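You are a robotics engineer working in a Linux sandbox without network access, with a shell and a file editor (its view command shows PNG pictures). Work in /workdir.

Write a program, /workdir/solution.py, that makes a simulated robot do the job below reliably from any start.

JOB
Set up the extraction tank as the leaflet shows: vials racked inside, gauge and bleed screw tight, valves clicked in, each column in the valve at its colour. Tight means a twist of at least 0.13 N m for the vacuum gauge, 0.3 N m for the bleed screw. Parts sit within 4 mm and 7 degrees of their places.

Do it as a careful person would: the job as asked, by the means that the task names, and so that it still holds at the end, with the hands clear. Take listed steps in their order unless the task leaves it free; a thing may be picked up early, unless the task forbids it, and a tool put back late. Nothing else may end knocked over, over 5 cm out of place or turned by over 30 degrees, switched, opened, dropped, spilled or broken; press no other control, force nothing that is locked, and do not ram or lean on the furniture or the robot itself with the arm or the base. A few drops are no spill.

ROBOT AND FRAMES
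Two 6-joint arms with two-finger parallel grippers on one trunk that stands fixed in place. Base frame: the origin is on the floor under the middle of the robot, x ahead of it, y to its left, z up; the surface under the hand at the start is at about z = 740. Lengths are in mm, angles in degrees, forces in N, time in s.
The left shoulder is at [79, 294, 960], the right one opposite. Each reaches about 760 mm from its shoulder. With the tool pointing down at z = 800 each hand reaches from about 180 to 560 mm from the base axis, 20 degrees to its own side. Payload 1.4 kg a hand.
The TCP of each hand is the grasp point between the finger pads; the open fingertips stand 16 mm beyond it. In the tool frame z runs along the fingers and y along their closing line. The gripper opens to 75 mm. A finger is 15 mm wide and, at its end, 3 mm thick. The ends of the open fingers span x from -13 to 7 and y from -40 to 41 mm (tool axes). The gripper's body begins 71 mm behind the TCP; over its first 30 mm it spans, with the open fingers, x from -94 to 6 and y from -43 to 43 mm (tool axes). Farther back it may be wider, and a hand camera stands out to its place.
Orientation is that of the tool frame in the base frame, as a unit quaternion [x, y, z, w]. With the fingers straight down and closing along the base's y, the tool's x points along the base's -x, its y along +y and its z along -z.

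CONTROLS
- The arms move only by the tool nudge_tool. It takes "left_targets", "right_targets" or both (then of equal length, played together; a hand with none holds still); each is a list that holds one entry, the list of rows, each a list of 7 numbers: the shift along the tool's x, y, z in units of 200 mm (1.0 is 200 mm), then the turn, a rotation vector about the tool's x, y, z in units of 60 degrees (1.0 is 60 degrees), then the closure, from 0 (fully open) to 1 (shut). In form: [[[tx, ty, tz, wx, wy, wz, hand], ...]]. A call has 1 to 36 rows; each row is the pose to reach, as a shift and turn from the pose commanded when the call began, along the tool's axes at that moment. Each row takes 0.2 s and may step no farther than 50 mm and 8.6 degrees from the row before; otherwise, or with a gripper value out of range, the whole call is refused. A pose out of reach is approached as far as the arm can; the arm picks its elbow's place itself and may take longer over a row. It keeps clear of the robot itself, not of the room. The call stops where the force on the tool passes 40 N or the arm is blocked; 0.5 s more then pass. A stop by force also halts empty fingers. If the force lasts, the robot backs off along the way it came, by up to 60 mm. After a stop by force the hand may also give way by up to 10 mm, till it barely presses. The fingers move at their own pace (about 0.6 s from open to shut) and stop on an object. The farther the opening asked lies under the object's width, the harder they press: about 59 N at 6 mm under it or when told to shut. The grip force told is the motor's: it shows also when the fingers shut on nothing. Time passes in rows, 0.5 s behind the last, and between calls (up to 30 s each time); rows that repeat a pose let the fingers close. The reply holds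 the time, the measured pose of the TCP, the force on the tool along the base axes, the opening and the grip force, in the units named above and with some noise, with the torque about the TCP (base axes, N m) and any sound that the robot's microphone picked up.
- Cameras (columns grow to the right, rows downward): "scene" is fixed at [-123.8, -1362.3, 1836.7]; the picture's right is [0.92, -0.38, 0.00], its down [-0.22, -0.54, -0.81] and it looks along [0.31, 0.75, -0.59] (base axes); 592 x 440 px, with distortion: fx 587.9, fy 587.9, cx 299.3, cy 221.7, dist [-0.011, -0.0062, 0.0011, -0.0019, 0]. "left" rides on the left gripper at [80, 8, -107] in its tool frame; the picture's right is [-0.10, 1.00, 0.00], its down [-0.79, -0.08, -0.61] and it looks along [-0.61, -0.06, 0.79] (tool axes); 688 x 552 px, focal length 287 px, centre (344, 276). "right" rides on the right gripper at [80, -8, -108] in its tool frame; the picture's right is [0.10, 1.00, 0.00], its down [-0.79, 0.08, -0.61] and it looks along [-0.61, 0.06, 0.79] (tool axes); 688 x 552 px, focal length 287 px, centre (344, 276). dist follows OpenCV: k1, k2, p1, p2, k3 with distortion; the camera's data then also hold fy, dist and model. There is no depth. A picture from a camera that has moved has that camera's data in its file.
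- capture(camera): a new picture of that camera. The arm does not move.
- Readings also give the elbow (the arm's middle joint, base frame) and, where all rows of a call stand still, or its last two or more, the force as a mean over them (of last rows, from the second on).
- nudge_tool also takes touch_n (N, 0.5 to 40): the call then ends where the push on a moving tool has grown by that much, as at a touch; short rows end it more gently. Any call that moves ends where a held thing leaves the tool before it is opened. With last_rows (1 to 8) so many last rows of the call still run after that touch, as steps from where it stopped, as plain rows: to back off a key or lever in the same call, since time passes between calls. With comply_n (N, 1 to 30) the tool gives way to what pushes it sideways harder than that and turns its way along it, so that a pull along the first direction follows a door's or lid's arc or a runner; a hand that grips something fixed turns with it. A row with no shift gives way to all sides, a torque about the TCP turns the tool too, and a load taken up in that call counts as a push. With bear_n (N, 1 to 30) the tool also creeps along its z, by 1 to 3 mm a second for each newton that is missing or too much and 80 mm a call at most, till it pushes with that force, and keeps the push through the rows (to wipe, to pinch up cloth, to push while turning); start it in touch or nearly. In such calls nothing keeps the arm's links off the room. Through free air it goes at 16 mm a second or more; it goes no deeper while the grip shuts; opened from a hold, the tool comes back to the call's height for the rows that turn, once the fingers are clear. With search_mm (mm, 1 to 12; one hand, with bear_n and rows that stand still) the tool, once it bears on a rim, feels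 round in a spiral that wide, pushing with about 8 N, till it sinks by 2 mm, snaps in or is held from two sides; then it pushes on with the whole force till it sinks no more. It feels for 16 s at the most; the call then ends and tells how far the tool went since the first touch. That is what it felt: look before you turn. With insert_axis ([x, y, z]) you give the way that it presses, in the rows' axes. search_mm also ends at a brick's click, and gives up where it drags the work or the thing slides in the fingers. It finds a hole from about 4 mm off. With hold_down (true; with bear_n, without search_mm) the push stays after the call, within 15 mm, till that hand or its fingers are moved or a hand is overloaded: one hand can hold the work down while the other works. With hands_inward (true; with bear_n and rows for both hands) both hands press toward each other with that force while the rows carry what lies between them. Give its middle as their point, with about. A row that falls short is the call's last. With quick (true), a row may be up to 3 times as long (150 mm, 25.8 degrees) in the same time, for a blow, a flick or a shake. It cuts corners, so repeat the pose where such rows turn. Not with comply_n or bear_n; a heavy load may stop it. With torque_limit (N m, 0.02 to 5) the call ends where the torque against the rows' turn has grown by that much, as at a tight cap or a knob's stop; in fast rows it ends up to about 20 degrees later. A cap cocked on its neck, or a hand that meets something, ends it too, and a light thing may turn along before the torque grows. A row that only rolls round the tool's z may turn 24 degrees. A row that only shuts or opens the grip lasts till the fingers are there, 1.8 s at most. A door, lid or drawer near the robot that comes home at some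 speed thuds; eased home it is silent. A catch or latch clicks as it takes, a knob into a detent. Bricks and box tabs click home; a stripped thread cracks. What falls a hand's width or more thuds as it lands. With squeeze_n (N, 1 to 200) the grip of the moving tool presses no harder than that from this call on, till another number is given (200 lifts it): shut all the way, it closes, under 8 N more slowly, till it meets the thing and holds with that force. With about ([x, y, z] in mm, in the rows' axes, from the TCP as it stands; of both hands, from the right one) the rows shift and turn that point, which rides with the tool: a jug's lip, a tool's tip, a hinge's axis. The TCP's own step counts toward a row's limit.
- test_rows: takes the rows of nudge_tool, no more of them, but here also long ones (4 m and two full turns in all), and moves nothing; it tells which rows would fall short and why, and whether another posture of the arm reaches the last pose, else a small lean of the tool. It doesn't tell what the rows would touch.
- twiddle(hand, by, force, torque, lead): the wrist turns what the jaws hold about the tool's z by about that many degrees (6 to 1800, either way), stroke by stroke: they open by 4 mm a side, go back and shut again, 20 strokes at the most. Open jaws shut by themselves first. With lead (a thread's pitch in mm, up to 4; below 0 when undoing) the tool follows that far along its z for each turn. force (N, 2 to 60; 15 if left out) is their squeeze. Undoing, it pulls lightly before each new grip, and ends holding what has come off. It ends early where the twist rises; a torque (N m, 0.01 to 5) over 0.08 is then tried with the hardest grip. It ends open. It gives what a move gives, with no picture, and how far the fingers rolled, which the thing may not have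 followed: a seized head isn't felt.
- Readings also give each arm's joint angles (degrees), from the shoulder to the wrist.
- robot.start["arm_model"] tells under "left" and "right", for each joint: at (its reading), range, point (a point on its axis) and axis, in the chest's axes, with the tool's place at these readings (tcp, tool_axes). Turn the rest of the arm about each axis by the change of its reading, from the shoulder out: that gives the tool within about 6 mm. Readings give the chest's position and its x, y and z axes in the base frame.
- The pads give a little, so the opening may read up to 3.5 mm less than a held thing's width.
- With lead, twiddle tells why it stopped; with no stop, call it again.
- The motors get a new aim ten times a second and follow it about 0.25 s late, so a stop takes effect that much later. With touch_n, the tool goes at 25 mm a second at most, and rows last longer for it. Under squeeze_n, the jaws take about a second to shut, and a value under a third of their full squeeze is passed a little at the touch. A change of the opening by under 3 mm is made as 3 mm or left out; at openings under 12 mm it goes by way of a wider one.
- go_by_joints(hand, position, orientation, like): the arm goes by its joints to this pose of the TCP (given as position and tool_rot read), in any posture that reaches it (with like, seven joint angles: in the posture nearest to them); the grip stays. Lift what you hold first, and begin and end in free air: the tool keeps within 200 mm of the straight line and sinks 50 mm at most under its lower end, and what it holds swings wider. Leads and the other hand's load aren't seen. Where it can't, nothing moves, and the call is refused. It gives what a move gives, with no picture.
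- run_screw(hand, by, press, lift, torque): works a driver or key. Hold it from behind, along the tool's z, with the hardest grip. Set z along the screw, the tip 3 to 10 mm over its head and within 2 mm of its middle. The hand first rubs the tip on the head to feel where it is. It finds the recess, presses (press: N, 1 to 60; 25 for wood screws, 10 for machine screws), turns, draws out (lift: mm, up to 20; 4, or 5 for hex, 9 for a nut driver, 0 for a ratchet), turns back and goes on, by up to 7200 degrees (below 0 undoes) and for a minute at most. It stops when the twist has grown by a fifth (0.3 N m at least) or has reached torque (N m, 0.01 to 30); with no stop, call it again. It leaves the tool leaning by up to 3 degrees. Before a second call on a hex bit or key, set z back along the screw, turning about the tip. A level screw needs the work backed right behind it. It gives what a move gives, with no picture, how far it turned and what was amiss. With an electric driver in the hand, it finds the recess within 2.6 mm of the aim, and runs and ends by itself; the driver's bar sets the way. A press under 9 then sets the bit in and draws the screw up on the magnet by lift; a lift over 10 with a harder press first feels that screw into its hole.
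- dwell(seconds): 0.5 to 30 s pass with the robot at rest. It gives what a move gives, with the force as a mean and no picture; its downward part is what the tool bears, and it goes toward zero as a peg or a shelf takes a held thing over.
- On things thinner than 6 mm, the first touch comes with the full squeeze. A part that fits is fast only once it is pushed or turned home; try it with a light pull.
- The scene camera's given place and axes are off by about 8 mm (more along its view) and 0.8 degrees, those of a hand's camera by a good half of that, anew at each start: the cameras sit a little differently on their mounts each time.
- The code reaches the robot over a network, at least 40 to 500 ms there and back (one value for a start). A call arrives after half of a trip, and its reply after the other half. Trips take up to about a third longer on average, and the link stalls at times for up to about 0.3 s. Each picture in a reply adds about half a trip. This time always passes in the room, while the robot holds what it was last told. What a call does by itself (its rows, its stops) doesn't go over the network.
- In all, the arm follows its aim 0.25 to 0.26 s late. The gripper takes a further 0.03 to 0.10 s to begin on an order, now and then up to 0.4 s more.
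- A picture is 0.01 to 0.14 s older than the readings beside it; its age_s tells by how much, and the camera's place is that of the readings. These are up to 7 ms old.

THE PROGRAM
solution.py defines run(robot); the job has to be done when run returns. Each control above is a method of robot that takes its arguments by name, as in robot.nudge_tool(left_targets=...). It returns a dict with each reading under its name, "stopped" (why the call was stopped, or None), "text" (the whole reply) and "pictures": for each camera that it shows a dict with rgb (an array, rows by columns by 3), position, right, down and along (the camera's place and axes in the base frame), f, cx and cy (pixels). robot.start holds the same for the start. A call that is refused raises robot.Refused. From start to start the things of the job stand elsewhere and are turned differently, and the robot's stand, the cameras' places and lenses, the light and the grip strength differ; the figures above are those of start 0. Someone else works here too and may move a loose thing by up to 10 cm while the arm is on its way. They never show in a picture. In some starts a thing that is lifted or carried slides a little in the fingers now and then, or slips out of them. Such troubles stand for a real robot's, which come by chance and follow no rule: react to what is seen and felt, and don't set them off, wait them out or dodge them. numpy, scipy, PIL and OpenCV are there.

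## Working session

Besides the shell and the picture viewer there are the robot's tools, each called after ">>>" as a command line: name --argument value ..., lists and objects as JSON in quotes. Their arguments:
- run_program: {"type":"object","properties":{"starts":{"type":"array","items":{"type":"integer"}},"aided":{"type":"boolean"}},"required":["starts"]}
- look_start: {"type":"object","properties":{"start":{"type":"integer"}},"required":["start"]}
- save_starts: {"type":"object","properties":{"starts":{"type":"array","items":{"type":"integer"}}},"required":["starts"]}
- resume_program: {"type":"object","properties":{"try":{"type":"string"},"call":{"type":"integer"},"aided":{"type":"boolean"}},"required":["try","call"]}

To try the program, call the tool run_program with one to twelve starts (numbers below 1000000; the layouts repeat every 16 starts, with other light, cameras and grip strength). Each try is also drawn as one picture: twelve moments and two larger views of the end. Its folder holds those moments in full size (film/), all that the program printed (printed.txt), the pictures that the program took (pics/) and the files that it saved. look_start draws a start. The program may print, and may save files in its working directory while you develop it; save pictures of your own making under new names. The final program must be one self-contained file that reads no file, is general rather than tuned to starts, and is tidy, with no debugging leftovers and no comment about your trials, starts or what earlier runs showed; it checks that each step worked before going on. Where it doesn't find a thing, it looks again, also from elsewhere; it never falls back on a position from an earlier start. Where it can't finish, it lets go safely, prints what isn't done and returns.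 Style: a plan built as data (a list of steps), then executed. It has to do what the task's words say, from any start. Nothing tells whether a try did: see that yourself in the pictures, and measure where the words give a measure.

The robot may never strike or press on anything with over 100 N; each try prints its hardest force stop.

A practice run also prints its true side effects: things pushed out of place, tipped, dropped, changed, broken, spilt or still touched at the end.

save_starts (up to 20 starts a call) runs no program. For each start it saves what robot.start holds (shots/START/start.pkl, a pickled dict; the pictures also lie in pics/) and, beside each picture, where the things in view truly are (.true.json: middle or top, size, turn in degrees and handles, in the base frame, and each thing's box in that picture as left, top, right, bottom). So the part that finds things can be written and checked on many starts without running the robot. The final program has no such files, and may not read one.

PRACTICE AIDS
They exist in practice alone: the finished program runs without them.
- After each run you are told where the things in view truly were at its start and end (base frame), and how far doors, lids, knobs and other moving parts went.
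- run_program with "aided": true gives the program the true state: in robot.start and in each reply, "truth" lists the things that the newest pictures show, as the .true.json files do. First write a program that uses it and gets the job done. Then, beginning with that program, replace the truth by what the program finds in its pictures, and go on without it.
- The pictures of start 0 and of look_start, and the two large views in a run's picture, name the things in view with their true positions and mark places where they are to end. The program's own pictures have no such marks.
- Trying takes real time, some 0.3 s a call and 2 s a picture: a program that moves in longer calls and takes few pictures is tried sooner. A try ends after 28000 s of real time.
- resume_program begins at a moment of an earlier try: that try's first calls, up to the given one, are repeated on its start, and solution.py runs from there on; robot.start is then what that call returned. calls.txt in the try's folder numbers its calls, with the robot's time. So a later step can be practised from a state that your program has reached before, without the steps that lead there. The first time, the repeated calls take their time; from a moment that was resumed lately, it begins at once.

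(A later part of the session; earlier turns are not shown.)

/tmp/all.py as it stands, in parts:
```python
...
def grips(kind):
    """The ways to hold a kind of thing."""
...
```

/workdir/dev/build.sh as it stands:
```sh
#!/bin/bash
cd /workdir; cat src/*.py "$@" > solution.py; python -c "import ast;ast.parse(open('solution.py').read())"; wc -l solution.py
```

```bash
cd /workdir/dev; grep "SCATTER\|plan yel" /tmp/dry3:1.txt; tail -20 /tmp/dry2:1.txt; echo; tail -12 /tmp/dry9:1.txt
```

```text
   0     0 SCATTER gauge [ 352.6 -318.1  757.1]
   0     0 SCATTER yellow [155.7 172.7 775.3]
   0     0 SCATTER green [546.8 274.5 774.5]
   0     0  plan yellow [155.7 172.7 775.3] axis [ 0. -0.  1.] NO PLAN  3.1s
   0     0  plan yellow [155.7 172.7 775.3] axis [ 0. -0.  1.] NO PLAN TIGHT 3.1s
   0     0  plan yellow [155.7 172.7 775.3] axis [ 0. -0.  1.] NO PLAN  2.9s
   0     0  plan yellow [155.7 172.7 775.3] axis [ 0. -0.  1.] NO PLAN TIGHT 3.1s
   0     0  plan yellow [155.7 172.7 775.3] axis [ 0. -0.  1.] NO PLAN  2.9s
   0     0  plan yellow [155.7 172.7 775.3] axis [ 0. -0.  1.] NO PLAN TIGHT 3.0s
   0     0   axis before [-0.   0.1 57. ]
   0     0     push 12 [-0.  -0.   1.8] F [-1.1  0.8 -0.3] lean 0.1
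   0     0     push 18 [-0.  -0.   1.8] F [-1.1  0.8 -0.3] lean 0.1
   0     0     push 24 [-0.  -0.   1.8] F [-1.1  0.8 -0.3] lean 0.1
   0     0     push 30 [-0.  -0.   1.8] F [-1.1  0.8 -0.3] lean 0.1
   0     0     push 35 [-0.  -0.   1.8] F [-1.1  0.8 -0.3] lean 0.1
   0     0   look r 
   0     0 STEP valve 5 clicked in
   0     0  plan valve [163.1 168.8 746.5] axis [-0.3 -0.9  0. ] NO PLAN  6.6s
   0     0  plan valve [163.1 168.8 746.5] axis [-0.3 -0.9  0. ] NO PLAN TIGHT 7.0s
   0     0  plan yellow [257.9 281.5 774.7] axis [ 0. -0.  1.] left a-15 w15 [ 0.  0. 32.] cost 3.1 STOP [396.4 243.8 745.3] strip  2.3s
   0     0  plan blue [259.3 327.5 774.8] axis [-0. -0.  1.] left a-15 w15 [ 3.1  0.  48.8] cost 3.9 STOP [396.4 243.8 745.3] strip  3.2s
   0     0  plan purple [302.6 368.9 774.6] axis [-0.  0.  1.] left a-15 w15 [ 0.  0. 32.] cost 3.4 STOP [396.4 243.8 745.3] strip  2.4s
   0     0 PRINT Trouble with valve 5 clicked in: no hand can bring the valve to its place.
   0     0  plan valve [163.1 168.8 746.5] axis [-0.3 -0.9  0. ] NO PLAN  6.5s
   0     0  plan valve [163.1 168.8 746.5] axis [-0.3 -0.9  0. ] NO PLAN TIGHT 6.5s
   0     0  plan yellow [257.9 281.5 774.7] axis [ 0. -0.  1.] left a-15 w15 [ 0.  0. 32.] cost 3.1 STOP [396.4 243.8 745.3] strip  2.1s
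   0     0  plan blue [259.3 327.5 774.8] axis [-0. -0.  1.] left a-15 w15 [ 3.1  0.  48.8] cost 3.9 STOP [396.4 243.8 745.3] strip  2.8s
   0     0  plan purple [302.6 368.9 774.6] axis [-0.  0.  1.] left a-15 w15 [ 0.  0. 32.] cost 3.4 STOP [396.4 243.8 745.3] strip  2.2s
   0     0 PRINT Trouble with valve 5 clicked in: no hand can bring the valve to its place.

   0     0 final gauge [-111.6    0.    26. ] [ 0.  0. 57.]
   0     0 final screw [111.6   0.   26. ] [ 0.  0. 57.]
   0     0 final valve [ 0.   0.  17.4] [-0.  0. 57.]
   0     0 final valve [-68.    0.   17.4] [-0.  0. 57.]
   0     0 final valve [-34.    0.   17.4] [-0.  0. 57.]
   0     0 final valve [68.   0.  17.4] [-0.  0. 57.]
   0     0 final valve [34.   0.  17.4] [-0.  0. 57.]
   0     0 final red [-68.   -0.   38.6] [-0.  0. 57.]
   0     0 final yellow [-34.    0.   38.6] [-0.  0. 57.]
   0     0 final green [-0.  -0.  38.6] [-0.  0. 57.]
   0     0 final blue [34.   0.  38.6] [-0.  0. 57.]
   0     0 final purple [68.   0.  38.6] [-0.  0. 57.]
```

```bash
cd /workdir; df -h . | tail -1; du -sh runs; cp -r src src_v19; dev/build.sh dev/head.py
```

```text
/dev/vda        252G  5.1G   77G   7% /
2.6G	runs
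2994 solution.py
```

>>> run_program --starts '[53,85,95,111,56,60,61,62,90,51,82,54]' --aided true

```text
start 53: the program ran to its end; ended at 2073 s after 1039 calls; force stops 0; side effects: none; picture: runs/019_start53/film.png
truly, at the start (base frame, mm): vacuum tank middle [655.0, -172.0, 788.0], turned -91.0 degrees; vial rack middle [358.0, -193.0, 775.0], turned -87.0 degrees; tank lid middle [487.0, -180.0, 758.0], turned -94.0 degrees; collection vial middle [344.0, -358.0, 778.0], turned -101.0 degrees; extraction column middle [493.0, 150.0, 775.0], turned 148.0 degrees; collection vial middle [391.0, -368.0, 778.0], turned -101.0 degrees; extraction column middle [379.0, 85.0, 781.0], turned -91.0 degrees; collection vial middle [438.0, -377.0, 778.0], turned -101.0 degrees; extraction column middle [553.0, 132.0, 775.0], turned 76.0 degrees; collection vial middle [486.0, -386.0, 778.0], turned -101.0 degrees; extraction column middle [423.0, 164.0, 775.0], turned 9.0 degrees; collection vial middle [533.0, -395.0, 778.0], turned -101.0 degrees; extraction column middle [475.0, 82.0, 781.0], turned -91.0 degrees; vacuum gauge middle [467.0, -568.0, 756.0], turned -80.0 degrees; bleed screw middle [607.0, -506.0, 753.0], turned -117.0 degrees; flow valve middle [324.0, 54.0, 747.0], turned 7.0 degrees
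truly, at the end (base frame, mm): vacuum tank middle [428.0, -193.0, 788.0], turned -90.0 degrees; vial rack middle [429.0, -191.0, 791.0], turned -89.0 degrees; tank lid middle [429.0, -192.0, 848.0], turned -90.0 degrees; collection vial middle [430.0, -260.0, 793.0], turned -87.0 degrees; extraction column middle [428.0, -125.0, 903.0], turned 118.0 degrees; collection vial middle [429.0, -225.0, 793.0], turned -74.0 degrees; extraction column middle [428.0, -158.0, 903.0], turned -121.0 degrees; collection vial middle [429.0, -191.0, 793.0], turned -72.0 degrees; extraction column middle [429.0, -193.0, 903.0], turned 75.0 degrees; collection vial middle [429.0, -157.0, 793.0], turned -74.0 degrees; extraction column middle [430.0, -226.0, 903.0], turned 9.0 degrees; extraction column middle [430.0, -259.0, 903.0], turned -91.0 degrees; vacuum gauge middle [428.0, -80.0, 873.0], turned -33.0 degrees; bleed screw middle [429.0, -304.0, 870.0], turned -102.0 degrees; flow valve middle [428.0, -124.0, 862.0], turned -149.0 degrees; flow valve middle [428.0, -158.0, 862.0], turned -165.0 degrees
clock 2073 pics 209 cpu 219

start 85: the program ran to its end; ended at 211 s after 75 calls; force stops 0; side effects: none; picture: runs/019_start85/film.png
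truly, at the start (base frame, mm): vacuum tank middle [655.0, -172.0, 788.0], turned -91.0 degrees; vial rack middle [358.0, -193.0, 775.0], turned -87.0 degrees; tank lid middle [487.0, -180.0, 758.0], turned -94.0 degrees; collection vial middle [344.0, -358.0, 778.0], turned -101.0 degrees; extraction column middle [493.0, 150.0, 775.0], turned 148.0 degrees; collection vial middle [391.0, -367.0, 778.0], turned -101.0 degrees; extraction column middle [379.0, 85.0, 781.0], turned -91.0 degrees; collection vial middle [439.0, -377.0, 778.0], turned -101.0 degrees; extraction column middle [553.0, 133.0, 775.0], turned 76.0 degrees; collection vial middle [486.0, -386.0, 778.0], turned -101.0 degrees; extraction column middle [423.0, 164.0, 775.0], turned 9.0 degrees; collection vial middle [533.0, -395.0, 778.0], turned -101.0 degrees; extraction column middle [475.0, 82.0, 781.0], turned -91.0 degrees; vacuum gauge middle [467.0, -568.0, 756.0], turned -80.0 degrees; bleed screw middle [608.0, -506.0, 753.0], turned -117.0 degrees; flow valve middle [324.0, 54.0, 747.0], turned 7.0 degrees
truly, at the end (base frame, mm): vacuum tank middle [678.0, -252.0, 788.0], turned -94.0 degrees; vial rack middle [316.0, -192.0, 775.0], turned -90.0 degrees; tank lid middle [394.0, -178.0, 758.0], turned -90.0 degrees; collection vial middle [344.0, -358.0, 778.0], turned -101.0 degrees; extraction column middle [493.0, 150.0, 775.0], turned 148.0 degrees; collection vial middle [391.0, -367.0, 778.0], turned -101.0 degrees; extraction column middle [379.0, 85.0, 781.0], turned -91.0 degrees; collection vial middle [439.0, -377.0, 778.0], turned -101.0 degrees; extraction column middle [553.0, 133.0, 775.0], turned 76.0 degrees; collection vial middle [486.0, -386.0, 778.0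], turned -101.0 degrees; extraction column middle [423.0, 164.0, 775.0], turned 9.0 degrees; collection vial middle [533.0, -395.0, 778.0], turned -101.0 degrees; extraction column middle [475.0, 82.0, 781.0], turned -91.0 degrees; vacuum gauge middle [467.0, -568.0, 756.0], turned -80.0 degrees; bleed screw middle [608.0, -506.0, 753.0], turned -117.0 degrees; flow valve middle [324.0, 54.0, 747.0], turned 7.0 degrees
Trouble with drawing the tank within reach: the tank is out of reach.
Trouble with drawing the tank within reach: the tank is out of reach.
Trouble with drawing the tank within reach: the tank is out of reach.
FAILED drawing the tank within reach
clock 211 pics 26 cpu 52

start 95: the program ran to its end; ended at 2147 s after 1055 calls; force stops 0; side effects: none; picture: runs/019_start95/film.png
truly, at the start (base frame, mm): vacuum tank middle [617.0, -74.0, 788.0], turned -92.0 degrees; vial rack middle [357.0, -67.0, 775.0], turned -90.0 degrees; tank lid middle [494.0, -91.0, 758.0], turned 96.0 degrees; collection vial middle [362.0, -283.0, 778.0], turned -84.0 degrees; extraction column middle [622.0, 235.0, 775.0], turned -155.0 degrees; collection vial middle [410.0, -278.0, 778.0], turned -84.0 degrees; extraction column middle [356.0, 255.0, 775.0], turned -30.0 degrees; collection vial middle [457.0, -273.0, 778.0], turned -84.0 degrees; extraction column middle [530.0, 145.0, 760.0], turned -21.0 degrees; collection vial middle [505.0, -268.0, 778.0], turned -84.0 degrees; extraction column middle [541.0, 248.0, 775.0], turned -79.0 degrees; collection vial middle [553.0, -262.0, 778.0], turned -84.0 degrees; extraction column middle [465.0, 192.0, 781.0], turned -90.0 degrees; vacuum gauge middle [354.0, -352.0, 756.0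], turned -74.0 degrees; bleed screw middle [461.0, -398.0, 753.0], turned -82.0 degrees; flow valve middle [385.0, 153.0, 747.0], turned 147.0 degrees
truly, at the end (base frame, mm): vacuum tank middle [425.0, -80.0, 788.0], turned -90.0 degrees; vial rack middle [424.0, -82.0, 791.0], turned -90.0 degrees; tank lid middle [425.0, -79.0, 848.0], turned 90.0 degrees; collection vial middle [424.0, -150.0, 793.0], turned -41.0 degrees; extraction column middle [423.0, -147.0, 903.0], turned -154.0 degrees; extraction column middle [425.0, -113.0, 903.0], turned -95.0 degrees; extraction column middle [425.0, -79.0, 903.0], turned 25.0 degrees; extraction column middle [426.0, -45.0, 903.0], turned -170.0 degrees; extraction column middle [426.0, -11.0, 903.0], turned 74.0 degrees; vacuum gauge middle [424.0, -191.0, 873.0], turned -60.0 degrees; bleed screw middle [426.0, 33.0, 870.0], turned -22.0 degrees; flow valve middle [425.0, -79.0, 862.0], turned 179.0 degrees; flow valve middle [425.0, -113.0, 862.0], turned 165.0 degrees; flow valve middle [426.0, -11.0, 862.0], turned -121.0 degrees; flow valve middle [425.0, -45.0, 862.0], turned -135.0 degrees; flow valve middle [424.0, -147.0, 862.0], turned -166.0 degrees
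Trying again, since the rack has slipped out.
Trying again, since the fingers don't get round the valve.
Trying again, since the valve doesn't go into the lid.
Trying again, since the fingers don't get round the green column.
clock 2146 pics 207 cpu 204

start 111: the program ran to its end; ended at 2211 s after 1094 calls; force stops 0; side effects: none; picture: runs/019_start111/film.png
truly, at the start (base frame, mm): vacuum tank middle [617.0, -74.0, 788.0], turned -92.0 degrees; vial rack middle [357.0, -67.0, 775.0], turned -90.0 degrees; tank lid middle [494.0, -91.0, 758.0], turned 96.0 degrees; collection vial middle [362.0, -283.0, 778.0], turned -84.0 degrees; extraction column middle [622.0, 235.0, 775.0], turned -155.0 degrees; collection vial middle [410.0, -278.0, 778.0], turned -84.0 degrees; extraction column middle [356.0, 255.0, 775.0], turned -30.0 degrees; collection vial middle [457.0, -273.0, 778.0], turned -84.0 degrees; extraction column middle [530.0, 145.0, 760.0], turned -21.0 degrees; collection vial middle [505.0, -268.0, 778.0], turned -84.0 degrees; extraction column middle [541.0, 248.0, 775.0], turned -79.0 degrees; collection vial middle [553.0, -262.0, 778.0], turned -84.0 degrees; extraction column middle [465.0, 192.0, 781.0], turned -90.0 degrees; vacuum gauge middle [354.0, -352.0, 756.0], turned -74.0 degrees; bleed screw middle [461.0, -398.0, 753.0], turned -82.0 degrees; flow valve middle [385.0, 153.0, 747.0], turned 147.0 degrees
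truly, at the end (base frame, mm): vacuum tank middle [426.0, -79.0, 788.0], turned -90.0 degrees; vial rack middle [428.0, -79.0, 791.0], turned -89.0 degrees; tank lid middle [426.0, -78.0, 848.0], turned 90.0 degrees; extraction column middle [425.0, -146.0, 903.0], turned -155.0 degrees; extraction column middle [427.0, -111.0, 904.0], turned -75.0 degrees; extraction column middle [427.0, -79.0, 903.0], turned -60.0 degrees; extraction column middle [427.0, -45.0, 904.0], turned -174.0 degrees; collection vial middle [428.0, -147.0, 793.0], turned -87.0 degrees; extraction column middle [427.0, -11.0, 903.0], turned 75.0 degrees; vacuum gauge middle [426.0, -190.0, 873.0], turned -55.0 degrees; bleed screw middle [427.0, 34.0, 870.0], turned 11.0 degrees; flow valve middle [426.0, -79.0, 862.0], turned -168.0 degrees; flow valve middle [426.0, -112.0, 863.0], turned 165.0 degrees; flow valve middle [427.0, -11.0, 862.0], turned -122.0 degrees; flow valve middle [427.0, -44.0, 863.0], turned -135.0 degrees; flow valve middle [426.0, -146.0, 862.0], turned -160.0 degrees
Trying again, since there is no room for the hand at the screw.
Trying again, since the valve doesn't go into the lid.
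Trying again, since the fingers have missed the valve.
clock 2210 pics 215 cpu 222

start 56: the program ran to its end; ended at 1693 s after 870 calls; force stops 0; side effects: none; picture: runs/019_start56/film.png
truly, at the start (base frame, mm): vacuum tank middle [543.0, -76.0, 788.0], turned -84.0 degrees; vial rack middle [256.0, -77.0, 775.0], turned -95.0 degrees; tank lid middle [390.0, -93.0, 758.0], turned -89.0 degrees; collection vial middle [269.0, -262.0, 778.0], turned -90.0 degrees; extraction column middle [456.0, 273.0, 775.0], turned -76.0 degrees; collection vial middle [317.0, -262.0, 778.0], turned -90.0 degrees; extraction column middle [280.0, 250.0, 775.0], turned 8.0 degrees; collection vial middle [365.0, -262.0, 778.0], turned -90.0 degrees; extraction column middle [461.0, 192.0, 781.0], turned -90.0 degrees; collection vial middle [413.0, -262.0, 778.0], turned -90.0 degrees; extraction column middle [384.0, 252.0, 775.0], turned -6.0 degrees; collection vial middle [461.0, -262.0, 778.0], turned -90.0 degrees; extraction column middle [365.0, 192.0, 781.0], turned -90.0 degrees; vacuum gauge middle [410.0, -377.0, 756.0], turned -54.0 degrees; bleed screw middle [390.0, -317.0, 753.0], turned 6.0 degrees; flow valve middle [269.0, 120.0, 762.0], turned -90.0 degrees
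truly, at the end (base frame, mm): vacuum tank middle [402.0, -85.0, 788.0], turned -90.0 degrees; vial rack middle [402.0, -84.0, 791.0], turned -89.0 degrees; tank lid middle [402.0, -85.0, 848.0], turned -90.0 degrees; collection vial middle [401.0, -15.0, 793.0], turned -45.0 degrees; extraction column middle [403.0, -17.0, 903.0], turned -121.0 degrees; collection vial middle [402.0, -50.0, 793.0], turned -75.0 degrees; extraction column middle [403.0, -51.0, 903.0], turned 4.0 degrees; collection vial middle [402.0, -84.0, 793.0], turned -75.0 degrees; extraction column middle [403.0, -85.0, 903.0], turned -149.0 degrees; collection vial middle [402.0, -118.0, 793.0], turned -75.0 degrees; extraction column middle [402.0, -119.0, 903.0], turned -80.0 degrees; collection vial middle [403.0, -151.0, 793.0], turned -90.0 degrees; extraction column middle [402.0, -152.0, 903.0], turned -91.0 degrees; vacuum gauge middle [403.0, 27.0, 873.0], turned 6.0 degrees; bleed screw middle [402.0, -197.0, 870.0], turned 22.0 degrees; flow valve middle [403.0, -17.0, 862.0], turned 166.0 degrees
clock 1693 pics 161 cpu 177

start 60: the program ran to its end; ended at 2268 s after 1106 calls; force stops 2, the hardest at 55 N; side effects: none; picture: runs/019_start60/film.png
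truly, at the start (base frame, mm): vacuum tank middle [578.0, -113.0, 788.0], turned -101.0 degrees; vial rack middle [309.0, -111.0, 775.0], turned -91.0 degrees; tank lid middle [434.0, -148.0, 758.0], turned -86.0 degrees; collection vial middle [324.0, -333.0, 778.0], turned -90.0 degrees; extraction column middle [488.0, 127.0, 781.0], turned -93.0 degrees; collection vial middle [372.0, -333.0, 778.0], turned -90.0 degrees; extraction column middle [400.0, 210.0, 775.0], turned 13.0 degrees; collection vial middle [420.0, -333.0, 778.0], turned -90.0 degrees; extraction column middle [614.0, 68.0, 775.0], turned -155.0 degrees; collection vial middle [468.0, -333.0, 778.0], turned -90.0 degrees; extraction column middle [392.0, 132.0, 781.0], turned -93.0 degrees; collection vial middle [516.0, -333.0, 778.0], turned -90.0 degrees; extraction column middle [495.0, 222.0, 775.0], turned 36.0 degrees; vacuum gauge middle [372.0, -463.0, 756.0], turned 173.0 degrees; bleed screw middle [472.0, -398.0, 753.0], turned -170.0 degrees; flow valve middle [321.0, 43.0, 747.0], turned 73.0 degrees
truly, at the end (base frame, mm): vacuum tank middle [415.0, -143.0, 788.0], turned -90.0 degrees; vial rack middle [414.0, -142.0, 791.0], turned -89.0 degrees; tank lid middle [415.0, -142.0, 848.0], turned -90.0 degrees; collection vial middle [413.0, -74.0, 793.0], turned 15.0 degrees; collection vial middle [413.0, -108.0, 793.0], turned -75.0 degrees; extraction column middle [416.0, -108.0, 903.0], turned -51.0 degrees; collection vial middle [414.0, -142.0, 793.0], turned -75.0 degrees; extraction column middle [416.0, -142.0, 903.0], turned -140.0 degrees; collection vial middle [414.0, -176.0, 793.0], turned -75.0 degrees; extraction column middle [415.0, -176.0, 903.0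], turned 41.0 degrees; collection vial middle [414.0, -210.0, 793.0], turned -90.0 degrees; extraction column middle [416.0, -210.0, 903.0], turned 51.0 degrees; vacuum gauge middle [415.0, -30.0, 873.0], turned -138.0 degrees; bleed screw middle [416.0, -254.0, 870.0], turned -154.0 degrees; flow valve middle [415.0, -108.0, 862.0], turned -107.0 degrees; flow valve middle [415.0, -142.0, 862.0], turned -150.0 degrees
Trying again, since the lid has slipped out.
Trying again, since the fingers don't get round the red column.
Trying again, since the fingers don't get round the red column.
Trouble with checking the lid and the columns: no hand can bring the red column to its place.
Trouble with checking the lid and the columns: no hand can bring the red column to its place.
Trouble with checking the lid and the columns: no hand can bring the red column to its place.
FAILED checking the lid and the columns
clock 2268 pics 254 cpu 321

start 61: the program ran to its end; ended at 2302 s after 830 calls; force stops 0; side effects: none; picture: runs/019_start61/film.png
truly, at the start (base frame, mm): vacuum tank middle [482.0, -156.0, 788.0], turned -94.0 degrees; vial rack middle [221.0, -184.0, 775.0], turned -84.0 degrees; tank lid middle [322.0, -158.0, 758.0], turned -90.0 degrees; collection vial middle [257.0, -363.0, 778.0], turned -89.0 degrees; extraction column middle [363.0, 92.0, 781.0], turned -90.0 degrees; collection vial middle [305.0, -362.0, 778.0], turned -89.0 degrees; extraction column middle [196.0, 139.0, 775.0], turned -105.0 degrees; collection vial middle [353.0, -361.0, 778.0], turned -89.0 degrees; extraction column middle [477.0, 99.0, 775.0], turned 122.0 degrees; collection vial middle [401.0, -360.0, 778.0], turned -89.0 degrees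; extraction column middle [297.0, 157.0, 775.0], turned -11.0 degrees; collection vial middle [449.0, -359.0, 778.0], turned -89.0 degrees; extraction column middle [426.0, 178.0, 775.0], turned -169.0 degrees; vacuum gauge middle [282.0, -487.0, 756.0], turned 175.0 degrees; bleed screw middle [493.0, -452.0, 753.0], turned -94.0 degrees; flow valve middle [231.0, 51.0, 747.0], turned -173.0 degrees
truly, at the end (base frame, mm): vacuum tank middle [408.0, -156.0, 788.0], turned -89.0 degrees; vial rack middle [409.0, -157.0, 791.0], turned -89.0 degrees; tank lid middle [409.0, -155.0, 848.0], turned -89.0 degrees; extraction column middle [363.0, 92.0, 781.0], turned -90.0 degrees; collection vial middle [409.0, -123.0, 793.0], turned -58.0 degrees; extraction column middle [196.0, 139.0, 775.0], turned -105.0 degrees; collection vial middle [409.0, -157.0, 793.0], turned -74.0 degrees; extraction column middle [477.0, 99.0, 775.0], turned 122.0 degrees; collection vial middle [410.0, -191.0, 793.0], turned -59.0 degrees; extraction column middle [297.0, 157.0, 775.0], turned -11.0 degrees; collection vial middle [410.0, -225.0, 793.0], turned -74.0 degrees; vacuum gauge middle [408.0, -43.0, 873.0], turned -153.0 degrees; bleed screw middle [410.0, -267.0, 870.0], turned -78.0 degrees; flow valve middle [231.0, 51.0, 747.0], turned -173.0 degrees; flow valve middle [408.0, -87.0, 862.0], turned 151.0 degrees; flow valve middle [409.0, -189.0, 863.0], turned -164.0 degrees
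Trouble with valve 5 clicked in: the valve is nowhere to be seen.
.body.robot.capture(camera=hand.name)["pictures"][hand.name]
              ~~~~~~~~~~~~~~~~~~~~~~~^^^^^^^^^^^^^^^^^^
  File "solution.py", line 2882, in call
    if s.clock>min(LIMIT,T0[0]+STEP_LIMIT): raise Overtime()
                                            ^^^^^^^^^^^^^^^^
<run_path>.Overtime

clock 2301 pics 204 cpu 540

start 62: the program ran to its end; ended at 1782 s after 908 calls; force stops 0; side effects: none; picture: runs/019_start62/film.png
truly, at the start (base frame, mm): vacuum tank middle [650.0, -166.0, 788.0], turned -95.0 degrees; vial rack middle [397.0, -181.0, 775.0], turned -95.0 degrees; tank lid middle [492.0, -170.0, 758.0], turned -90.0 degrees; collection vial middle [343.0, -364.0, 778.0], turned -91.0 degrees; extraction column middle [525.0, 116.0, 775.0], turned -67.0 degrees; collection vial middle [391.0, -365.0, 778.0], turned -91.0 degrees; extraction column middle [368.0, 171.0, 775.0], turned 118.0 degrees; collection vial middle [439.0, -366.0, 778.0], turned -91.0 degrees; extraction column middle [597.0, 144.0, 775.0], turned -114.0 degrees; collection vial middle [487.0, -367.0, 778.0], turned -91.0 degrees; extraction column middle [473.0, 163.0, 775.0], turned 57.0 degrees; collection vial middle [535.0, -369.0, 778.0], turned -91.0 degrees; extraction column middle [465.0, 92.0, 781.0], turned -90.0 degrees; vacuum gauge middle [417.0, -476.0, 756.0], turned 10.0 degrees; bleed screw middle [502.0, -452.0, 753.0], turned -169.0 degrees; flow valve middle [345.0, 39.0, 747.0], turned 85.0 degrees
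truly, at the end (base frame, mm): vacuum tank middle [419.0, -174.0, 788.0], turned -90.0 degrees; vial rack middle [417.0, -173.0, 791.0], turned -90.0 degrees; tank lid middle [420.0, -175.0, 848.0], turned -90.0 degrees; collection vial middle [417.0, -241.0, 793.0], turned -78.0 degrees; extraction column middle [419.0, -106.0, 903.0], turned -97.0 degrees; collection vial middle [417.0, -207.0, 793.0], turned -79.0 degrees; extraction column middle [421.0, -140.0, 903.0], turned 103.0 degrees; collection vial middle [417.0, -173.0, 793.0], turned -62.0 degrees; extraction column middle [419.0, -174.0, 904.0], turned 118.0 degrees; collection vial middle [416.0, -139.0, 793.0], turned -45.0 degrees; extraction column middle [421.0, -209.0, 903.0], turned 26.0 degrees; extraction column middle [420.0, -242.0, 903.0], turned -90.0 degrees; vacuum gauge middle [420.0, -63.0, 873.0], turned 55.0 degrees; bleed screw middle [420.0, -287.0, 870.0], turned -153.0 degrees; flow valve middle [420.0, -141.0, 862.0], turned 163.0 degrees; flow valve middle [420.0, -175.0, 863.0], turned -166.0 degrees
clock 1782 pics 164 cpu 192

start 90: the program ran to its end; ended at 2299 s after 1075 calls; force stops 1, the hardest at 40 N; side effects: none; picture: runs/019_start90/film.png
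truly, at the start (base frame, mm): vacuum tank middle [608.0, -79.0, 788.0], turned -91.0 degrees; vial rack middle [313.0, -115.0, 775.0], turned -89.0 degrees; tank lid middle [482.0, -98.0, 758.0], turned -93.0 degrees; collection vial middle [449.0, -367.0, 778.0], turned -80.0 degrees; extraction column middle [519.0, 229.0, 781.0], turned -84.0 degrees; collection vial middle [496.0, -358.0, 778.0], turned -80.0 degrees; extraction column middle [371.0, 273.0, 748.0], turned -168.0 degrees; collection vial middle [543.0, -349.0, 778.0], turned -80.0 degrees; extraction column middle [634.0, 204.0, 775.0], turned 139.0 degrees; collection vial middle [591.0, -341.0, 778.0], turned -80.0 degrees; extraction column middle [320.0, 75.0, 775.0], turned 64.0 degrees; collection vial middle [638.0, -332.0, 778.0], turned -80.0 degrees; extraction column middle [467.0, 285.0, 748.0], turned 4.0 degrees; vacuum gauge middle [321.0, -337.0, 756.0], turned -78.0 degrees; bleed screw middle [507.0, -446.0, 753.0], turned 167.0 degrees; flow valve middle [306.0, 218.0, 747.0], turned 152.0 degrees
truly, at the end (base frame, mm): vacuum tank middle [405.0, -89.0, 788.0], turned -90.0 degrees; vial rack middle [405.0, -89.0, 791.0], turned -90.0 degrees; tank lid middle [405.0, -89.0, 848.0], turned -90.0 degrees; collection vial middle [404.0, -157.0, 793.0], turned 7.0 degrees; extraction column middle [405.0, -21.0, 903.0], turned -113.0 degrees; collection vial middle [404.0, -123.0, 793.0], turned -50.0 degrees; extraction column middle [404.0, -55.0, 903.0], turned -116.0 degrees; collection vial middle [405.0, -89.0, 793.0], turned -64.0 degrees; extraction column middle [406.0, -88.0, 903.0], turned 64.0 degrees; collection vial middle [405.0, -54.0, 793.0], turned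 -49.0 degrees; extraction column middle [405.0, -123.0, 903.0], turned -132.0 degrees; collection vial middle [405.0, -21.0, 793.0], turned -66.0 degrees; extraction column middle [405.0, -155.0, 903.0], turned -40.0 degrees; vacuum gauge middle [404.0, 23.0, 873.0], turned -15.0 degrees; bleed screw middle [406.0, -201.0, 870.0], turned -161.0 degrees; flow valve middle [404.0, -21.0, 862.0], turned -12.0 degrees
Trying again, since there is no room for the hand at the valve.
Trying again, since there is no room for the hand at the yellow column.
Trying again, since the fingers don't get round the yellow column.
clock 2299 pics 209 cpu 235

start 51: the program ran to its end; ended at 2127 s after 931 calls; force stops 1, the hardest at 40 N; side effects: none; picture: runs/019_start51/film.png
truly, at the start (base frame, mm): vacuum tank middle [468.0, -21.0, 788.0], turned -96.0 degrees; vial rack middle [195.0, 7.0, 775.0], turned 85.0 degrees; tank lid middle [329.0, -40.0, 758.0], turned -95.0 degrees; collection vial middle [219.0, -212.0, 778.0], turned -90.0 degrees; extraction column middle [367.0, 216.0, 775.0], turned 127.0 degrees; collection vial middle [267.0, -212.0, 778.0], turned -90.0 degrees; extraction column middle [203.0, 214.0, 775.0], turned -82.0 degrees; collection vial middle [315.0, -212.0, 778.0], turned -90.0 degrees; extraction column middle [513.0, 242.0, 775.0], turned -102.0 degrees; collection vial middle [363.0, -212.0, 778.0], turned -90.0 degrees; extraction column middle [263.0, 258.0, 781.0], turned -91.0 degrees; collection vial middle [411.0, -212.0, 778.0], turned -90.0 degrees; extraction column middle [308.0, 322.0, 775.0], turned 23.0 degrees; vacuum gauge middle [330.0, -280.0, 756.0], turned 176.0 degrees; bleed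 screw middle [499.0, -201.0, 753.0], turned -47.0 degrees; flow valve middle [219.0, 170.0, 762.0], turned -90.0 degrees
truly, at the end (base frame, mm): vacuum tank middle [410.0, -11.0, 788.0], turned -90.0 degrees; vial rack middle [409.0, -13.0, 791.0], turned 91.0 degrees; tank lid middle [411.0, -12.0, 848.0], turned -90.0 degrees; extraction column middle [410.0, 57.0, 904.0], turned -144.0 degrees; extraction column middle [410.0, 23.0, 903.0], turned 173.0 degrees; extraction column middle [411.0, -11.0, 903.0], turned -177.0 degrees; extraction column middle [411.0, -45.0, 903.0], turned -120.0 degrees; extraction column middle [411.0, -79.0, 903.0], turned -111.0 degrees; vacuum gauge middle [410.0, 100.0, 873.0], turned -88.0 degrees; bleed screw middle [411.0, -124.0, 870.0], turned -31.0 degrees; flow valve middle [410.0, 56.0, 863.0], turned 180.0 degrees; flow valve middle [411.0, -12.0, 862.0], turned -179.0 degrees; flow valve middle [411.0, -45.0, 862.0], turned 165.0 degrees; flow valve middle [410.0, 22.0, 862.0], turned -59.0 degrees; flow valve middle [411.0, -79.0, 862.0], turned 165.0 degrees; filter funnel middle [246.0, 378.0, 772.0], turned -90.0 degrees
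clock 2126 pics 183 cpu 227

start 82: the program ran to its end; ended at 2450 s after 1150 calls; force stops 0; side effects: none; picture: runs/019_start82/film.png
truly, at the start (base frame, mm): vacuum tank middle [488.0, -18.0, 788.0], turned -88.0 degrees; vial rack middle [250.0, -12.0, 775.0], turned -89.0 degrees; tank lid middle [344.0, -30.0, 758.0], turned -87.0 degrees; collection vial middle [231.0, -211.0, 778.0], turned -89.0 degrees; extraction column middle [511.0, 214.0, 775.0], turned 90.0 degrees; collection vial middle [279.0, -210.0, 778.0], turned -89.0 degrees; extraction column middle [234.0, 300.0, 775.0], turned 59.0 degrees; collection vial middle [327.0, -209.0, 778.0], turned -89.0 degrees; extraction column middle [401.0, 298.0, 775.0], turned 152.0 degrees; collection vial middle [375.0, -208.0, 778.0], turned -89.0 degrees; extraction column middle [273.0, 325.0, 775.0], turned 76.0 degrees; collection vial middle [423.0, -207.0, 778.0], turned -89.0 degrees; extraction column middle [353.0, 310.0, 775.0], turned 51.0 degrees; vacuum gauge middle [397.0, -374.0, 756.0], turned 82.0 degrees; bleed screw middle [372.0, -267.0, 753.0], turned -30.0 degrees; flow valve middle [212.0, 197.0, 747.0], turned 12.0 degrees
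truly, at the end (base frame, mm): vacuum tank middle [428.0, -19.0, 788.0], turned -90.0 degrees; vial rack middle [429.0, -20.0, 791.0], turned -89.0 degrees; tank lid middle [429.0, -19.0, 848.0], turned -90.0 degrees; extraction column middle [428.0, 49.0, 903.0], turned -135.0 degrees; extraction column middle [428.0, 15.0, 903.0], turned -46.0 degrees; extraction column middle [428.0, -18.0, 903.0], turned -2.0 degrees; extraction column middle [429.0, -53.0, 903.0], turned -87.0 degrees; extraction column middle [429.0, -87.0, 903.0], turned -46.0 degrees; vacuum gauge middle [428.0, 93.0, 873.0], turned 143.0 degrees; bleed screw middle [429.0, -131.0, 870.0], turned 0.0 degrees; flow valve middle [428.0, 15.0, 862.0], turned -134.0 degrees; flow valve middle [428.0, 49.0, 862.0], turned -166.0 degrees; flow valve middle [429.0, -19.0, 862.0], turned -151.0 degrees; flow valve middle [429.0, -87.0, 862.0], turned 122.0 degrees; flow valve middle [429.0, -53.0, 862.0], turned -179.0 degrees; filter funnel middle [246.0, 378.0, 772.0], turned -90.0 degrees
Trying again, since the fingers don't get round the valve.
Trying again, since the valve doesn't go into the lid.
Trying again, since the valve doesn't go into the lid.
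Trying again, since the valve has slipped out.
clock 2450 pics 239 cpu 275

start 54: the program ran to its end; ended at 2744 s after 1227 calls; force stops 1, the hardest at 40 N; side effects: spe column green on the floor; picture: runs/019_start54/film.png
truly, at the start (base frame, mm): vacuum tank middle [587.0, -130.0, 788.0], turned -96.0 degrees; vial rack middle [329.0, -152.0, 775.0], turned -86.0 degrees; tank lid middle [433.0, -144.0, 758.0], turned -95.0 degrees; collection vial middle [319.0, -312.0, 778.0], turned -90.0 degrees; extraction column middle [563.0, 183.0, 775.0], turned 27.0 degrees; collection vial middle [367.0, -312.0, 778.0], turned -90.0 degrees; extraction column middle [319.0, 142.0, 781.0], turned -90.0 degrees; collection vial middle [415.0, -312.0, 778.0], turned -90.0 degrees; extraction column middle [588.0, 234.0, 775.0], turned 41.0 degrees; collection vial middle [463.0, -312.0, 778.0], turned -90.0 degrees; extraction column middle [352.0, 192.0, 748.0], turned 18.0 degrees; collection vial middle [511.0, -312.0, 778.0], turned -90.0 degrees; extraction column middle [415.0, 142.0, 781.0], turned -90.0 degrees; vacuum gauge middle [470.0, -481.0, 756.0], turned -48.0 degrees; bleed screw middle [482.0, -401.0, 753.0], turned 59.0 degrees; flow valve middle [300.0, 24.0, 747.0], turned 85.0 degrees
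truly, at the end (base frame, mm): vacuum tank middle [418.0, -140.0, 788.0], turned -90.0 degrees; vial rack middle [419.0, -138.0, 791.0], turned -90.0 degrees; tank lid middle [419.0, -139.0, 848.0], turned -90.0 degrees; collection vial middle [418.0, -206.0, 793.0], turned -90.0 degrees; extraction column middle [419.0, -72.0, 903.0], turned -3.0 degrees; collection vial middle [418.0, -172.0, 793.0], turned -90.0 degrees; extraction column middle [419.0, -105.0, 903.0], turned -98.0 degrees; collection vial middle [419.0, -138.0, 793.0], turned -60.0 degrees; collection vial middle [418.0, -104.0, 793.0], turned -76.0 degrees; extraction column middle [419.0, -173.0, 903.0], turned -122.0 degrees; collection vial middle [418.0, -71.0, 793.0], turned -45.0 degrees; extraction column middle [419.0, -207.0, 903.0], turned 9.0 degrees; vacuum gauge middle [419.0, -27.0, 873.0], turned 13.0 degrees; bleed screw middle [419.0, -251.0, 870.0], turned 89.0 degrees; flow valve middle [419.0, -105.0, 862.0], turned -61.0 degrees; flow valve middle [419.0, -173.0, 862.0], turned -165.0 degrees
Trying again, since the green column is nowhere to be seen.
.body.robot.capture(camera=hand.name)["pictures"][hand.name]
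              ~~~~~~~~~~~~~~~~~~~~~~~^^^^^^^^^^^^^^^^^^
  File "solution.py", line 2882, in call
    if s.clock>min(LIMIT,T0[0]+STEP_LIMIT): raise Overtime()
                                            ^^^^^^^^^^^^^^^^
<run_path>.Overtime

clock 2744 pics 300 cpu 481
```

```bash
cd /workdir; cat runs/019_start85/log.txt | cut -c1-200 | tail -45
```

```text
   0     0 STEP finding the parts
  26    56   bench at 302, parts from 306
  26    56 lost []
  26    56 STEP drawing the tank within reach
  26    56  plan rack [ 359.3 -191.4  774.1] axis [0. 0. 1.] right a0 w28 [ 0.  0. 48.] cost 0.6   0.1s
  29    98   look r 
  31   102   straddle (359 -192 794 y-266 p-0) err [ 0.7 -1.5 -1. ] open 42
  32   104   grasp 27.6/28.0 50N
  34   105   look r rac0.87 shift [-0.1  0.2  0.2] 0.4deg
  35   108   carry (320 -193 815 y89 p-0) open 27.6 [ 1.2  0.4 21.9] lean 0.1
  37   111    lower [-2.2  0.2  5.5] -> [-2.2  0.6 -0.4] F [-1.  -2.   2.4]
  41   116   look r 
  41   116  put rack [-2.1  0.7 -0.3] lean 0.1
  41   116  plan lid [ 488.1 -177.2  758.8] axis [0. 0. 1.] right a0 w30 [-2.  0. 25.] cost 0.6   0.0s
  43   120   look r 
  45   124   straddle (488 -176 772 y86 p-0) err [ 0.2 -1.1  0.9] open 44
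  46   126   grasp 30.0/30.2 50N
  48   128   look r lid0.96 shift [ 0.2 -0.   0.2] 0.4deg
  49   131   carry (393 -176 794 y90 p0) open 30.0 [-1.3  0.8 22.5] lean 0.5
  51   133    lower [-1.4  0.7  4. ] -> [-0.3  1.3  0.8] F [ 0.6 -0.5  1.6]
  55   138   look r rac0.54
  55   138  put lid [-0.1  1.6  0.2] lean 0.1
  59   156   look l 
  61   161   look r tan0.07
  61   161   relocate tank
  68   181   not shown tank [ 657.4 -168.8  787.4] [0.1, 0.05, 0.09]
  68   181   not shown tank [ 657.4 -168.8  787.4] [0.1, 0.05, 0.09]
  74   198   found tank [ 680.6 -248.9  787.3]
  74   198   RELOCATED tank [ 657.4 -168.8  787.4] -> [ 680.6 -248.9  787.3] axis [-0.  0.  1.]  None
  74   198  drawn [ 657.3 -168.8  741.1] -> [ 680.7 -249.1  740.9] goal [ 494.2 -183.8  740. ] yaw -93.7
  74   198 PRINT Trouble with drawing the tank within reach: the tank is out of reach.
  74   198 PRINT Trouble with drawing the tank within reach: the tank is out of reach.
  74   198 PRINT Trouble with drawing the tank within reach: the tank is out of reach.
  74   198 PRINT FAILED drawing the tank within reach
```

```bash
cd /workdir; grep -n "STEP column 1" runs/019_start60/log.txt; awk '/STEP column 1/{f=1} f' runs/019_start60/log.txt | cut -c1-190 | awk '/STEP column 3/{s=1} /STEP checking the lid/{s=0} !s' | head -120
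```

```text
375: 760  1498 STEP column 1 in its valve
 760  1498 STEP column 1 in its valve
 760  1498  plan red [479.8 129.  780.3] axis [0. 0. 1.] left a30 w15 [ 0.  0. 60.] cost 2.8   0.7s
 763  1508   look l str0.37
 765  1511   straddle (476 129 810 y-15 p30) err [0.1 1.2 1.4] open 32
 766  1513   grasp 18.6/14.8 28N
 768  1515   look l tan0.54 str0.55 red0.93 shift [ 0.8 -1.5 -0.5] 3.4deg
 770  1519   look l red0.92 shift [-0.3 -0.2  0.6] 0.3deg
 770  1519   carry (400 -72 954 y-45 p33) open 18.6 [ 0.7 -5.4 20.4] lean 0.3
 770  1519   side look [ 0.7 -5.4 20.4] -> [ 0.7 -5.4 20.4] lean 0.3
 776  1529    lower [ 0.6 -1.1 16.4] -> [ 5.9 -8.1  6.7] F [ 0.7 -0.6  3.9]
 777  1530     push 5 [ 3.5 -4.6 -2.7] F [-1.3  0.6  3.8] lean 1.0
 779  1531   look l red0.91 shift [ 5.5  0.6 -4.3] 5.4deg
 779  1531   entered [ 1.4 -0.8 -1. ] lean 3.9 
 783  1536   look l lid0.53
 783  1536  put red [ 1.3 -1.  -1.6] lean 3.1
 783  1536 STEP column 2 in its valve
 783  1536  plan yellow [391.8 212.8 774.8] axis [0. 0. 1.] left a30 w15 [ 0.  0. 60.] cost 3.7   0.8s
 785  1541   look l 
 789  1546   straddle (388 212 805 y-15 p30) err [-0.3  0.  -0.3] open 32
 790  1548   grasp 18.1/14.8 27N
 792  1549   look l yel0.93 shift [ 0.6 -0.2  0.1] 3.6deg
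 795  1560   look l yel0.95 shift [-6.4  0.7  5.1] 4.0deg
 795  1560   carry (407 -99 957 y-90 p34) open 18.1 [ 2.7 -8.5 22.8] lean 4.3
 795  1560   side look [ 2.7 -8.5 22.8] -> [ 2.7 -8.5 22.8] lean 4.3
 798  1564    lower [ 0.2 -0.1 16.4] -> [-0.1 -0.4 -3. ] F [ 3.  -1.8  3.1]
 799  1564   look l yel0.81 shift [ 1.   0.1 -0.5] 0.9deg
 799  1564   entered [ 0.4  0.8 -3. ] lean 0.9 
 803  1568   look l yel0.54
 803  1568  put yellow [-0. -0.  0.] lean 0.0
 886  1736 STEP checking the lid and the columns
 892  1749   relocate yellow
 898  1764   stays yellow [408.6 -90.5 902.6] -> [409.2 -90.5 901.8] axis [0.1 0.2 1. ]  lid
 898  1764   relocate yellow
 904  1777   stays yellow [409.2 -90.5 901.8] -> [409.4 -90.6 901.6] axis [0.1 0.2 1. ]  lid
 904  1777  plan yellow [409.4 -90.6 901.6] axis [0.1 0.2 1. ] left a30 w15 [ 0.  0. 60.] cost 5.6   0.9s
 907  1789   look l 
 910  1793   straddle (410 -80 931 y-83 p40) err [ 1.4  1.1 -0.8] open 32
 911  1794   grasp 18.1/14.8 26N
 914  1796   look l red0.28 yel0.62 shift [0. 0. 0.] 0.0deg
 916  1799   look l red0.12 yel0.52 shift [0. 0. 0.] 0.0deg
 916  1799   carry (403 -101 955 y-75 p30) open 18.2 [-1.3 -0.6 24.8] lean 0.2
 916  1799   side look [-1.3 -0.6 24.8] -> [-1.3 -0.6 24.8] lean 0.2
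 919  1804    lower [-0.6 -0.3 12. ] -> [ 1.4 -3.9  7.4] F [ 0.9 -1.5  6.3]
 920  1805     push 5 [ 1.1 -3.7  6.9] F [1.4 0.8 8.1] lean 0.6
 921  1806   NOT ENTERED [ 1.4 -4.1  7.5] lean 0.7 
 924  1807   look l red0.08 yel0.56 shift [ 5.7 -1.  -2.7] 1.6deg
 927  1813    lower [ 0.1  0.1 13. ] -> [ 3.6 -4.5  6.8] F [ 2.2 -1.3  7.9]
 928  1814     push 5 [ 2.7 -3.9 -2.6] F [ 1.3 -0.3  5.9] lean 0.4
 930  1815   look l red0.15 yel0.77 val0.15 val0.24 shift [-4.  -0.9  1.6] 3.2deg
 930  1815   NOT ENTERED [  4.4 -12.   -0.9] lean 1.8 
 933  1817   look l red0.14 yel0.92 val0.23 val0.14 shift [-0.1  0.1 -0.1] 1.4deg
 933  1817   side look [  3.6 -13.2  23.8] -> [  3.6 -13.2  23.8] lean 2.6
 935  1822      <nudge_tool>  heard: thud
 936  1824      <nudge_tool>  heard: thud
 938  1826    lower [ 0.4 -0.3 14.1] -> [ 0.1 -1.1 -0.9] F [ 0.4 -0.3  2.5]
 939  1826   look l red0.15 yel0.91 shift [ 0.5  0.2 -0.4] 1.0deg
 939  1826   entered [ 0.1 -0.6 -0.4] lean 0.9 
 943  1831   look l red0.16
 943  1831  put yellow [ 1.2 -1.4 -1. ] lean 0.8
 950  1848   not shown red [407.2 -70.3 904.1] [0.16, 0.18, 0.38]
 950  1848   relocate red
 956  1864   not shown red [407.  -70.5 904.1] [0.14, 0.09, 0.18]
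 956  1864   not shown red [406.7 -70.5 904.5] [0.1, 0.13, 0.22]
 956  1864   COMB red
 972  1905   not shown red [ 706.4 -197.   751.3] [0.29, 0.43, 0.43]
 972  1905   found red [ 744.8 -197.2  760. ]
 972  1905   RELOCATED red [407.2 -70.3 904.1] -> [ 744.8 -197.2  760. ] axis [-0.5 -0.7  0.4]  None
 972  1905  plan red [ 744.8 -197.2  760. ] axis [-0.5 -0.7  0.4] right a-15 w15 [ 3.1  0.  63.8] cost 9.8   0.9s
 974  1915   look r red0.31
 974  1915   relocate red
 980  1928   not shown red [ 744.4 -197.6  759.9] [0.25, 0.23, 0.19]
 980  1928   not shown red [ 744.4 -197.6  759.9] [0.25, 0.23, 0.19]
 986  1942   found red [ 776.7 -212.9  761.5]
 986  1942   RELOCATED red [ 744.8 -197.3  760. ] -> [ 776.7 -212.9  761.5] axis [-0.7 -0.5  0.5]  None
 986  1942   MOVED red
 986  1942  NOT PUT red [ 392.6 -122.3 -126.7] lean 57.9
 986  1942  plan red [ 776.7 -212.9  761.5] axis [-0.7 -0.5  0.5] right a0 w15 [ 0.  0. 60.] cost 8.3   0.1s
 988  1946   look r red0.42
 988  1946   relocate red
 994  1958   RELOCATED red [ 776.7 -212.9  761.5] -> [ 783.3 -209.7  762.5] axis [-0.7 -0.5  0.5]  None
 994  1958   MOVED red
 994  1958  NOT PUT red [ 400.5 -119.9 -124.6] lean 60.1
 994  1958  plan red [ 783.3 -209.7  762.5] axis [-0.7 -0.5  0.5] right a0 w15 [ 0.  0. 60.] cost 8.1   0.2s
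 996  1962   look r red0.11
 996  1962   relocate red
1002  1972   stays red [ 783.3 -209.7  762.5] -> [ 784.  -209.8  762.6] axis [-0.7 -0.5  0.5]  None
1006  1981      <nudge_tool> stopped in row 6 (right hand): the force on the tool passed its limit at 52 N (the readings are from after the stop); the commanded pose is now the measured one 
1009  1987      <nudge_tool> stopped in row 8 (right hand): the arm was blocked (hand on something outside); the commanded pose is now the measured one stopped in row 8 (right hand): the arm
1012  1993      <nudge_tool> stopped in row 2 (right hand): the force on the tool passed its limit at 55 N (the readings are from after the stop); the commanded pose is now the measured one 
1013  1996 PRINT Trying again, since the fingers don't get round the red column.
1013  1996  plan red [ 784.  -209.8  762.6] axis [-0.7 -0.5  0.5] right a0 w15 [ 2.   0.  64.5] cost 9.6   0.1s
1014  1998      <nudge_tool> stopped in row 5 (right hand): the arm was blocked (hand on something outside); the commanded pose is now the measured one stopped in row 5 (right hand): the arm
1016  2001   look r 
1017  2004      <nudge_tool> stopped in row 9 (right hand): the arm was blocked (hand on something outside); the commanded pose is now the measured one stopped in row 9 (right hand): the arm
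1019  2008      <nudge_tool> stopped in row 11 (right hand): the arm was blocked (hand on something outside); the commanded pose is now the measured one stopped in row 11 (right hand): the a
1021  2013      <nudge_tool> stopped in row 13 (right hand): the arm was blocked (hand on something outside); the commanded pose is now the measured one stopped in row 13 (right hand): the a
1023  2018      <nudge_tool> stopped in row 13 (right hand): the arm was blocked (hand on something outside); the commanded pose is now the measured one stopped in row 13 (right hand): the a
1025  2025      <nudge_tool> stopped in row 24 (right hand): the arm was blocked (hand on something outside); the commanded pose is now the measured one stopped in row 24 (right hand): the a
1026  2028      <nudge_tool> stopped in row 13 (right hand): the arm was blocked (hand on something outside); the commanded pose is now the measured one stopped in row 13 (right hand): the a
1026  2028 PRINT Trying again, since the fingers don't get round the red column.
1026  2028  plan red [ 784.  -209.8  762.6] axis [-0.7 -0.5  0.5] right a0 w15 [ 0.  0. 60.] cost 8.0   1.0s
1027  2032      <nudge_tool> stopped in row 6 (right hand): the arm was blocked (hand on something outside); the commanded pose is now the measured one stopped in row 6 (right hand): the arm
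1029  2035   look r red0.19
1029  2035   relocate red
1035  2047   not shown red [ 784.8 -205.7  762.4] [0.78, 0.18]
1035  2047   not shown red [ 784.8 -205.7  762.4] [0.78, 0.18]
1041  2065   found red [ 772.2 -188.   760.8]
1041  2065   RELOCATED red [ 784.  -209.8  762.6] -> [ 772.2 -188.   760.8] axis [-0.7  0.2  0.6]  None
1041  2065   MOVED red
1041  2065  NOT PUT red [ 389.2 -122.8 -131.5] lean 50.6
1041  2065  plan red [ 772.2 -188.   760.8] axis [-0.7  0.2  0.6] NO PLAN  1.0s
1041  2065  plan red [ 772.2 -188.   760.8] axis [-0.7  0.2  0.6] NO PLAN TIGHT 1.0s
1041  2065 PRINT Trouble with checking the lid and the columns: no hand can bring the red column to its place.
1047  2080   relocate red
1053  2095   not shown red [ 772.7 -188.1  761.8] [0.23, 0.72]
1053  2095   not shown red [ 772.7 -188.1  761.8] [0.23, 0.72]
1053  2095   COMB red
1069  2136   not shown red [ 733.8 -189.3  747.2] [0.15, 0.76, 0.29]
1069  2136   not shown red [ 733.9 -189.3  747.2] []
1069  2136   PHANTOM red [ 733.9 -189.3  747.2]
```

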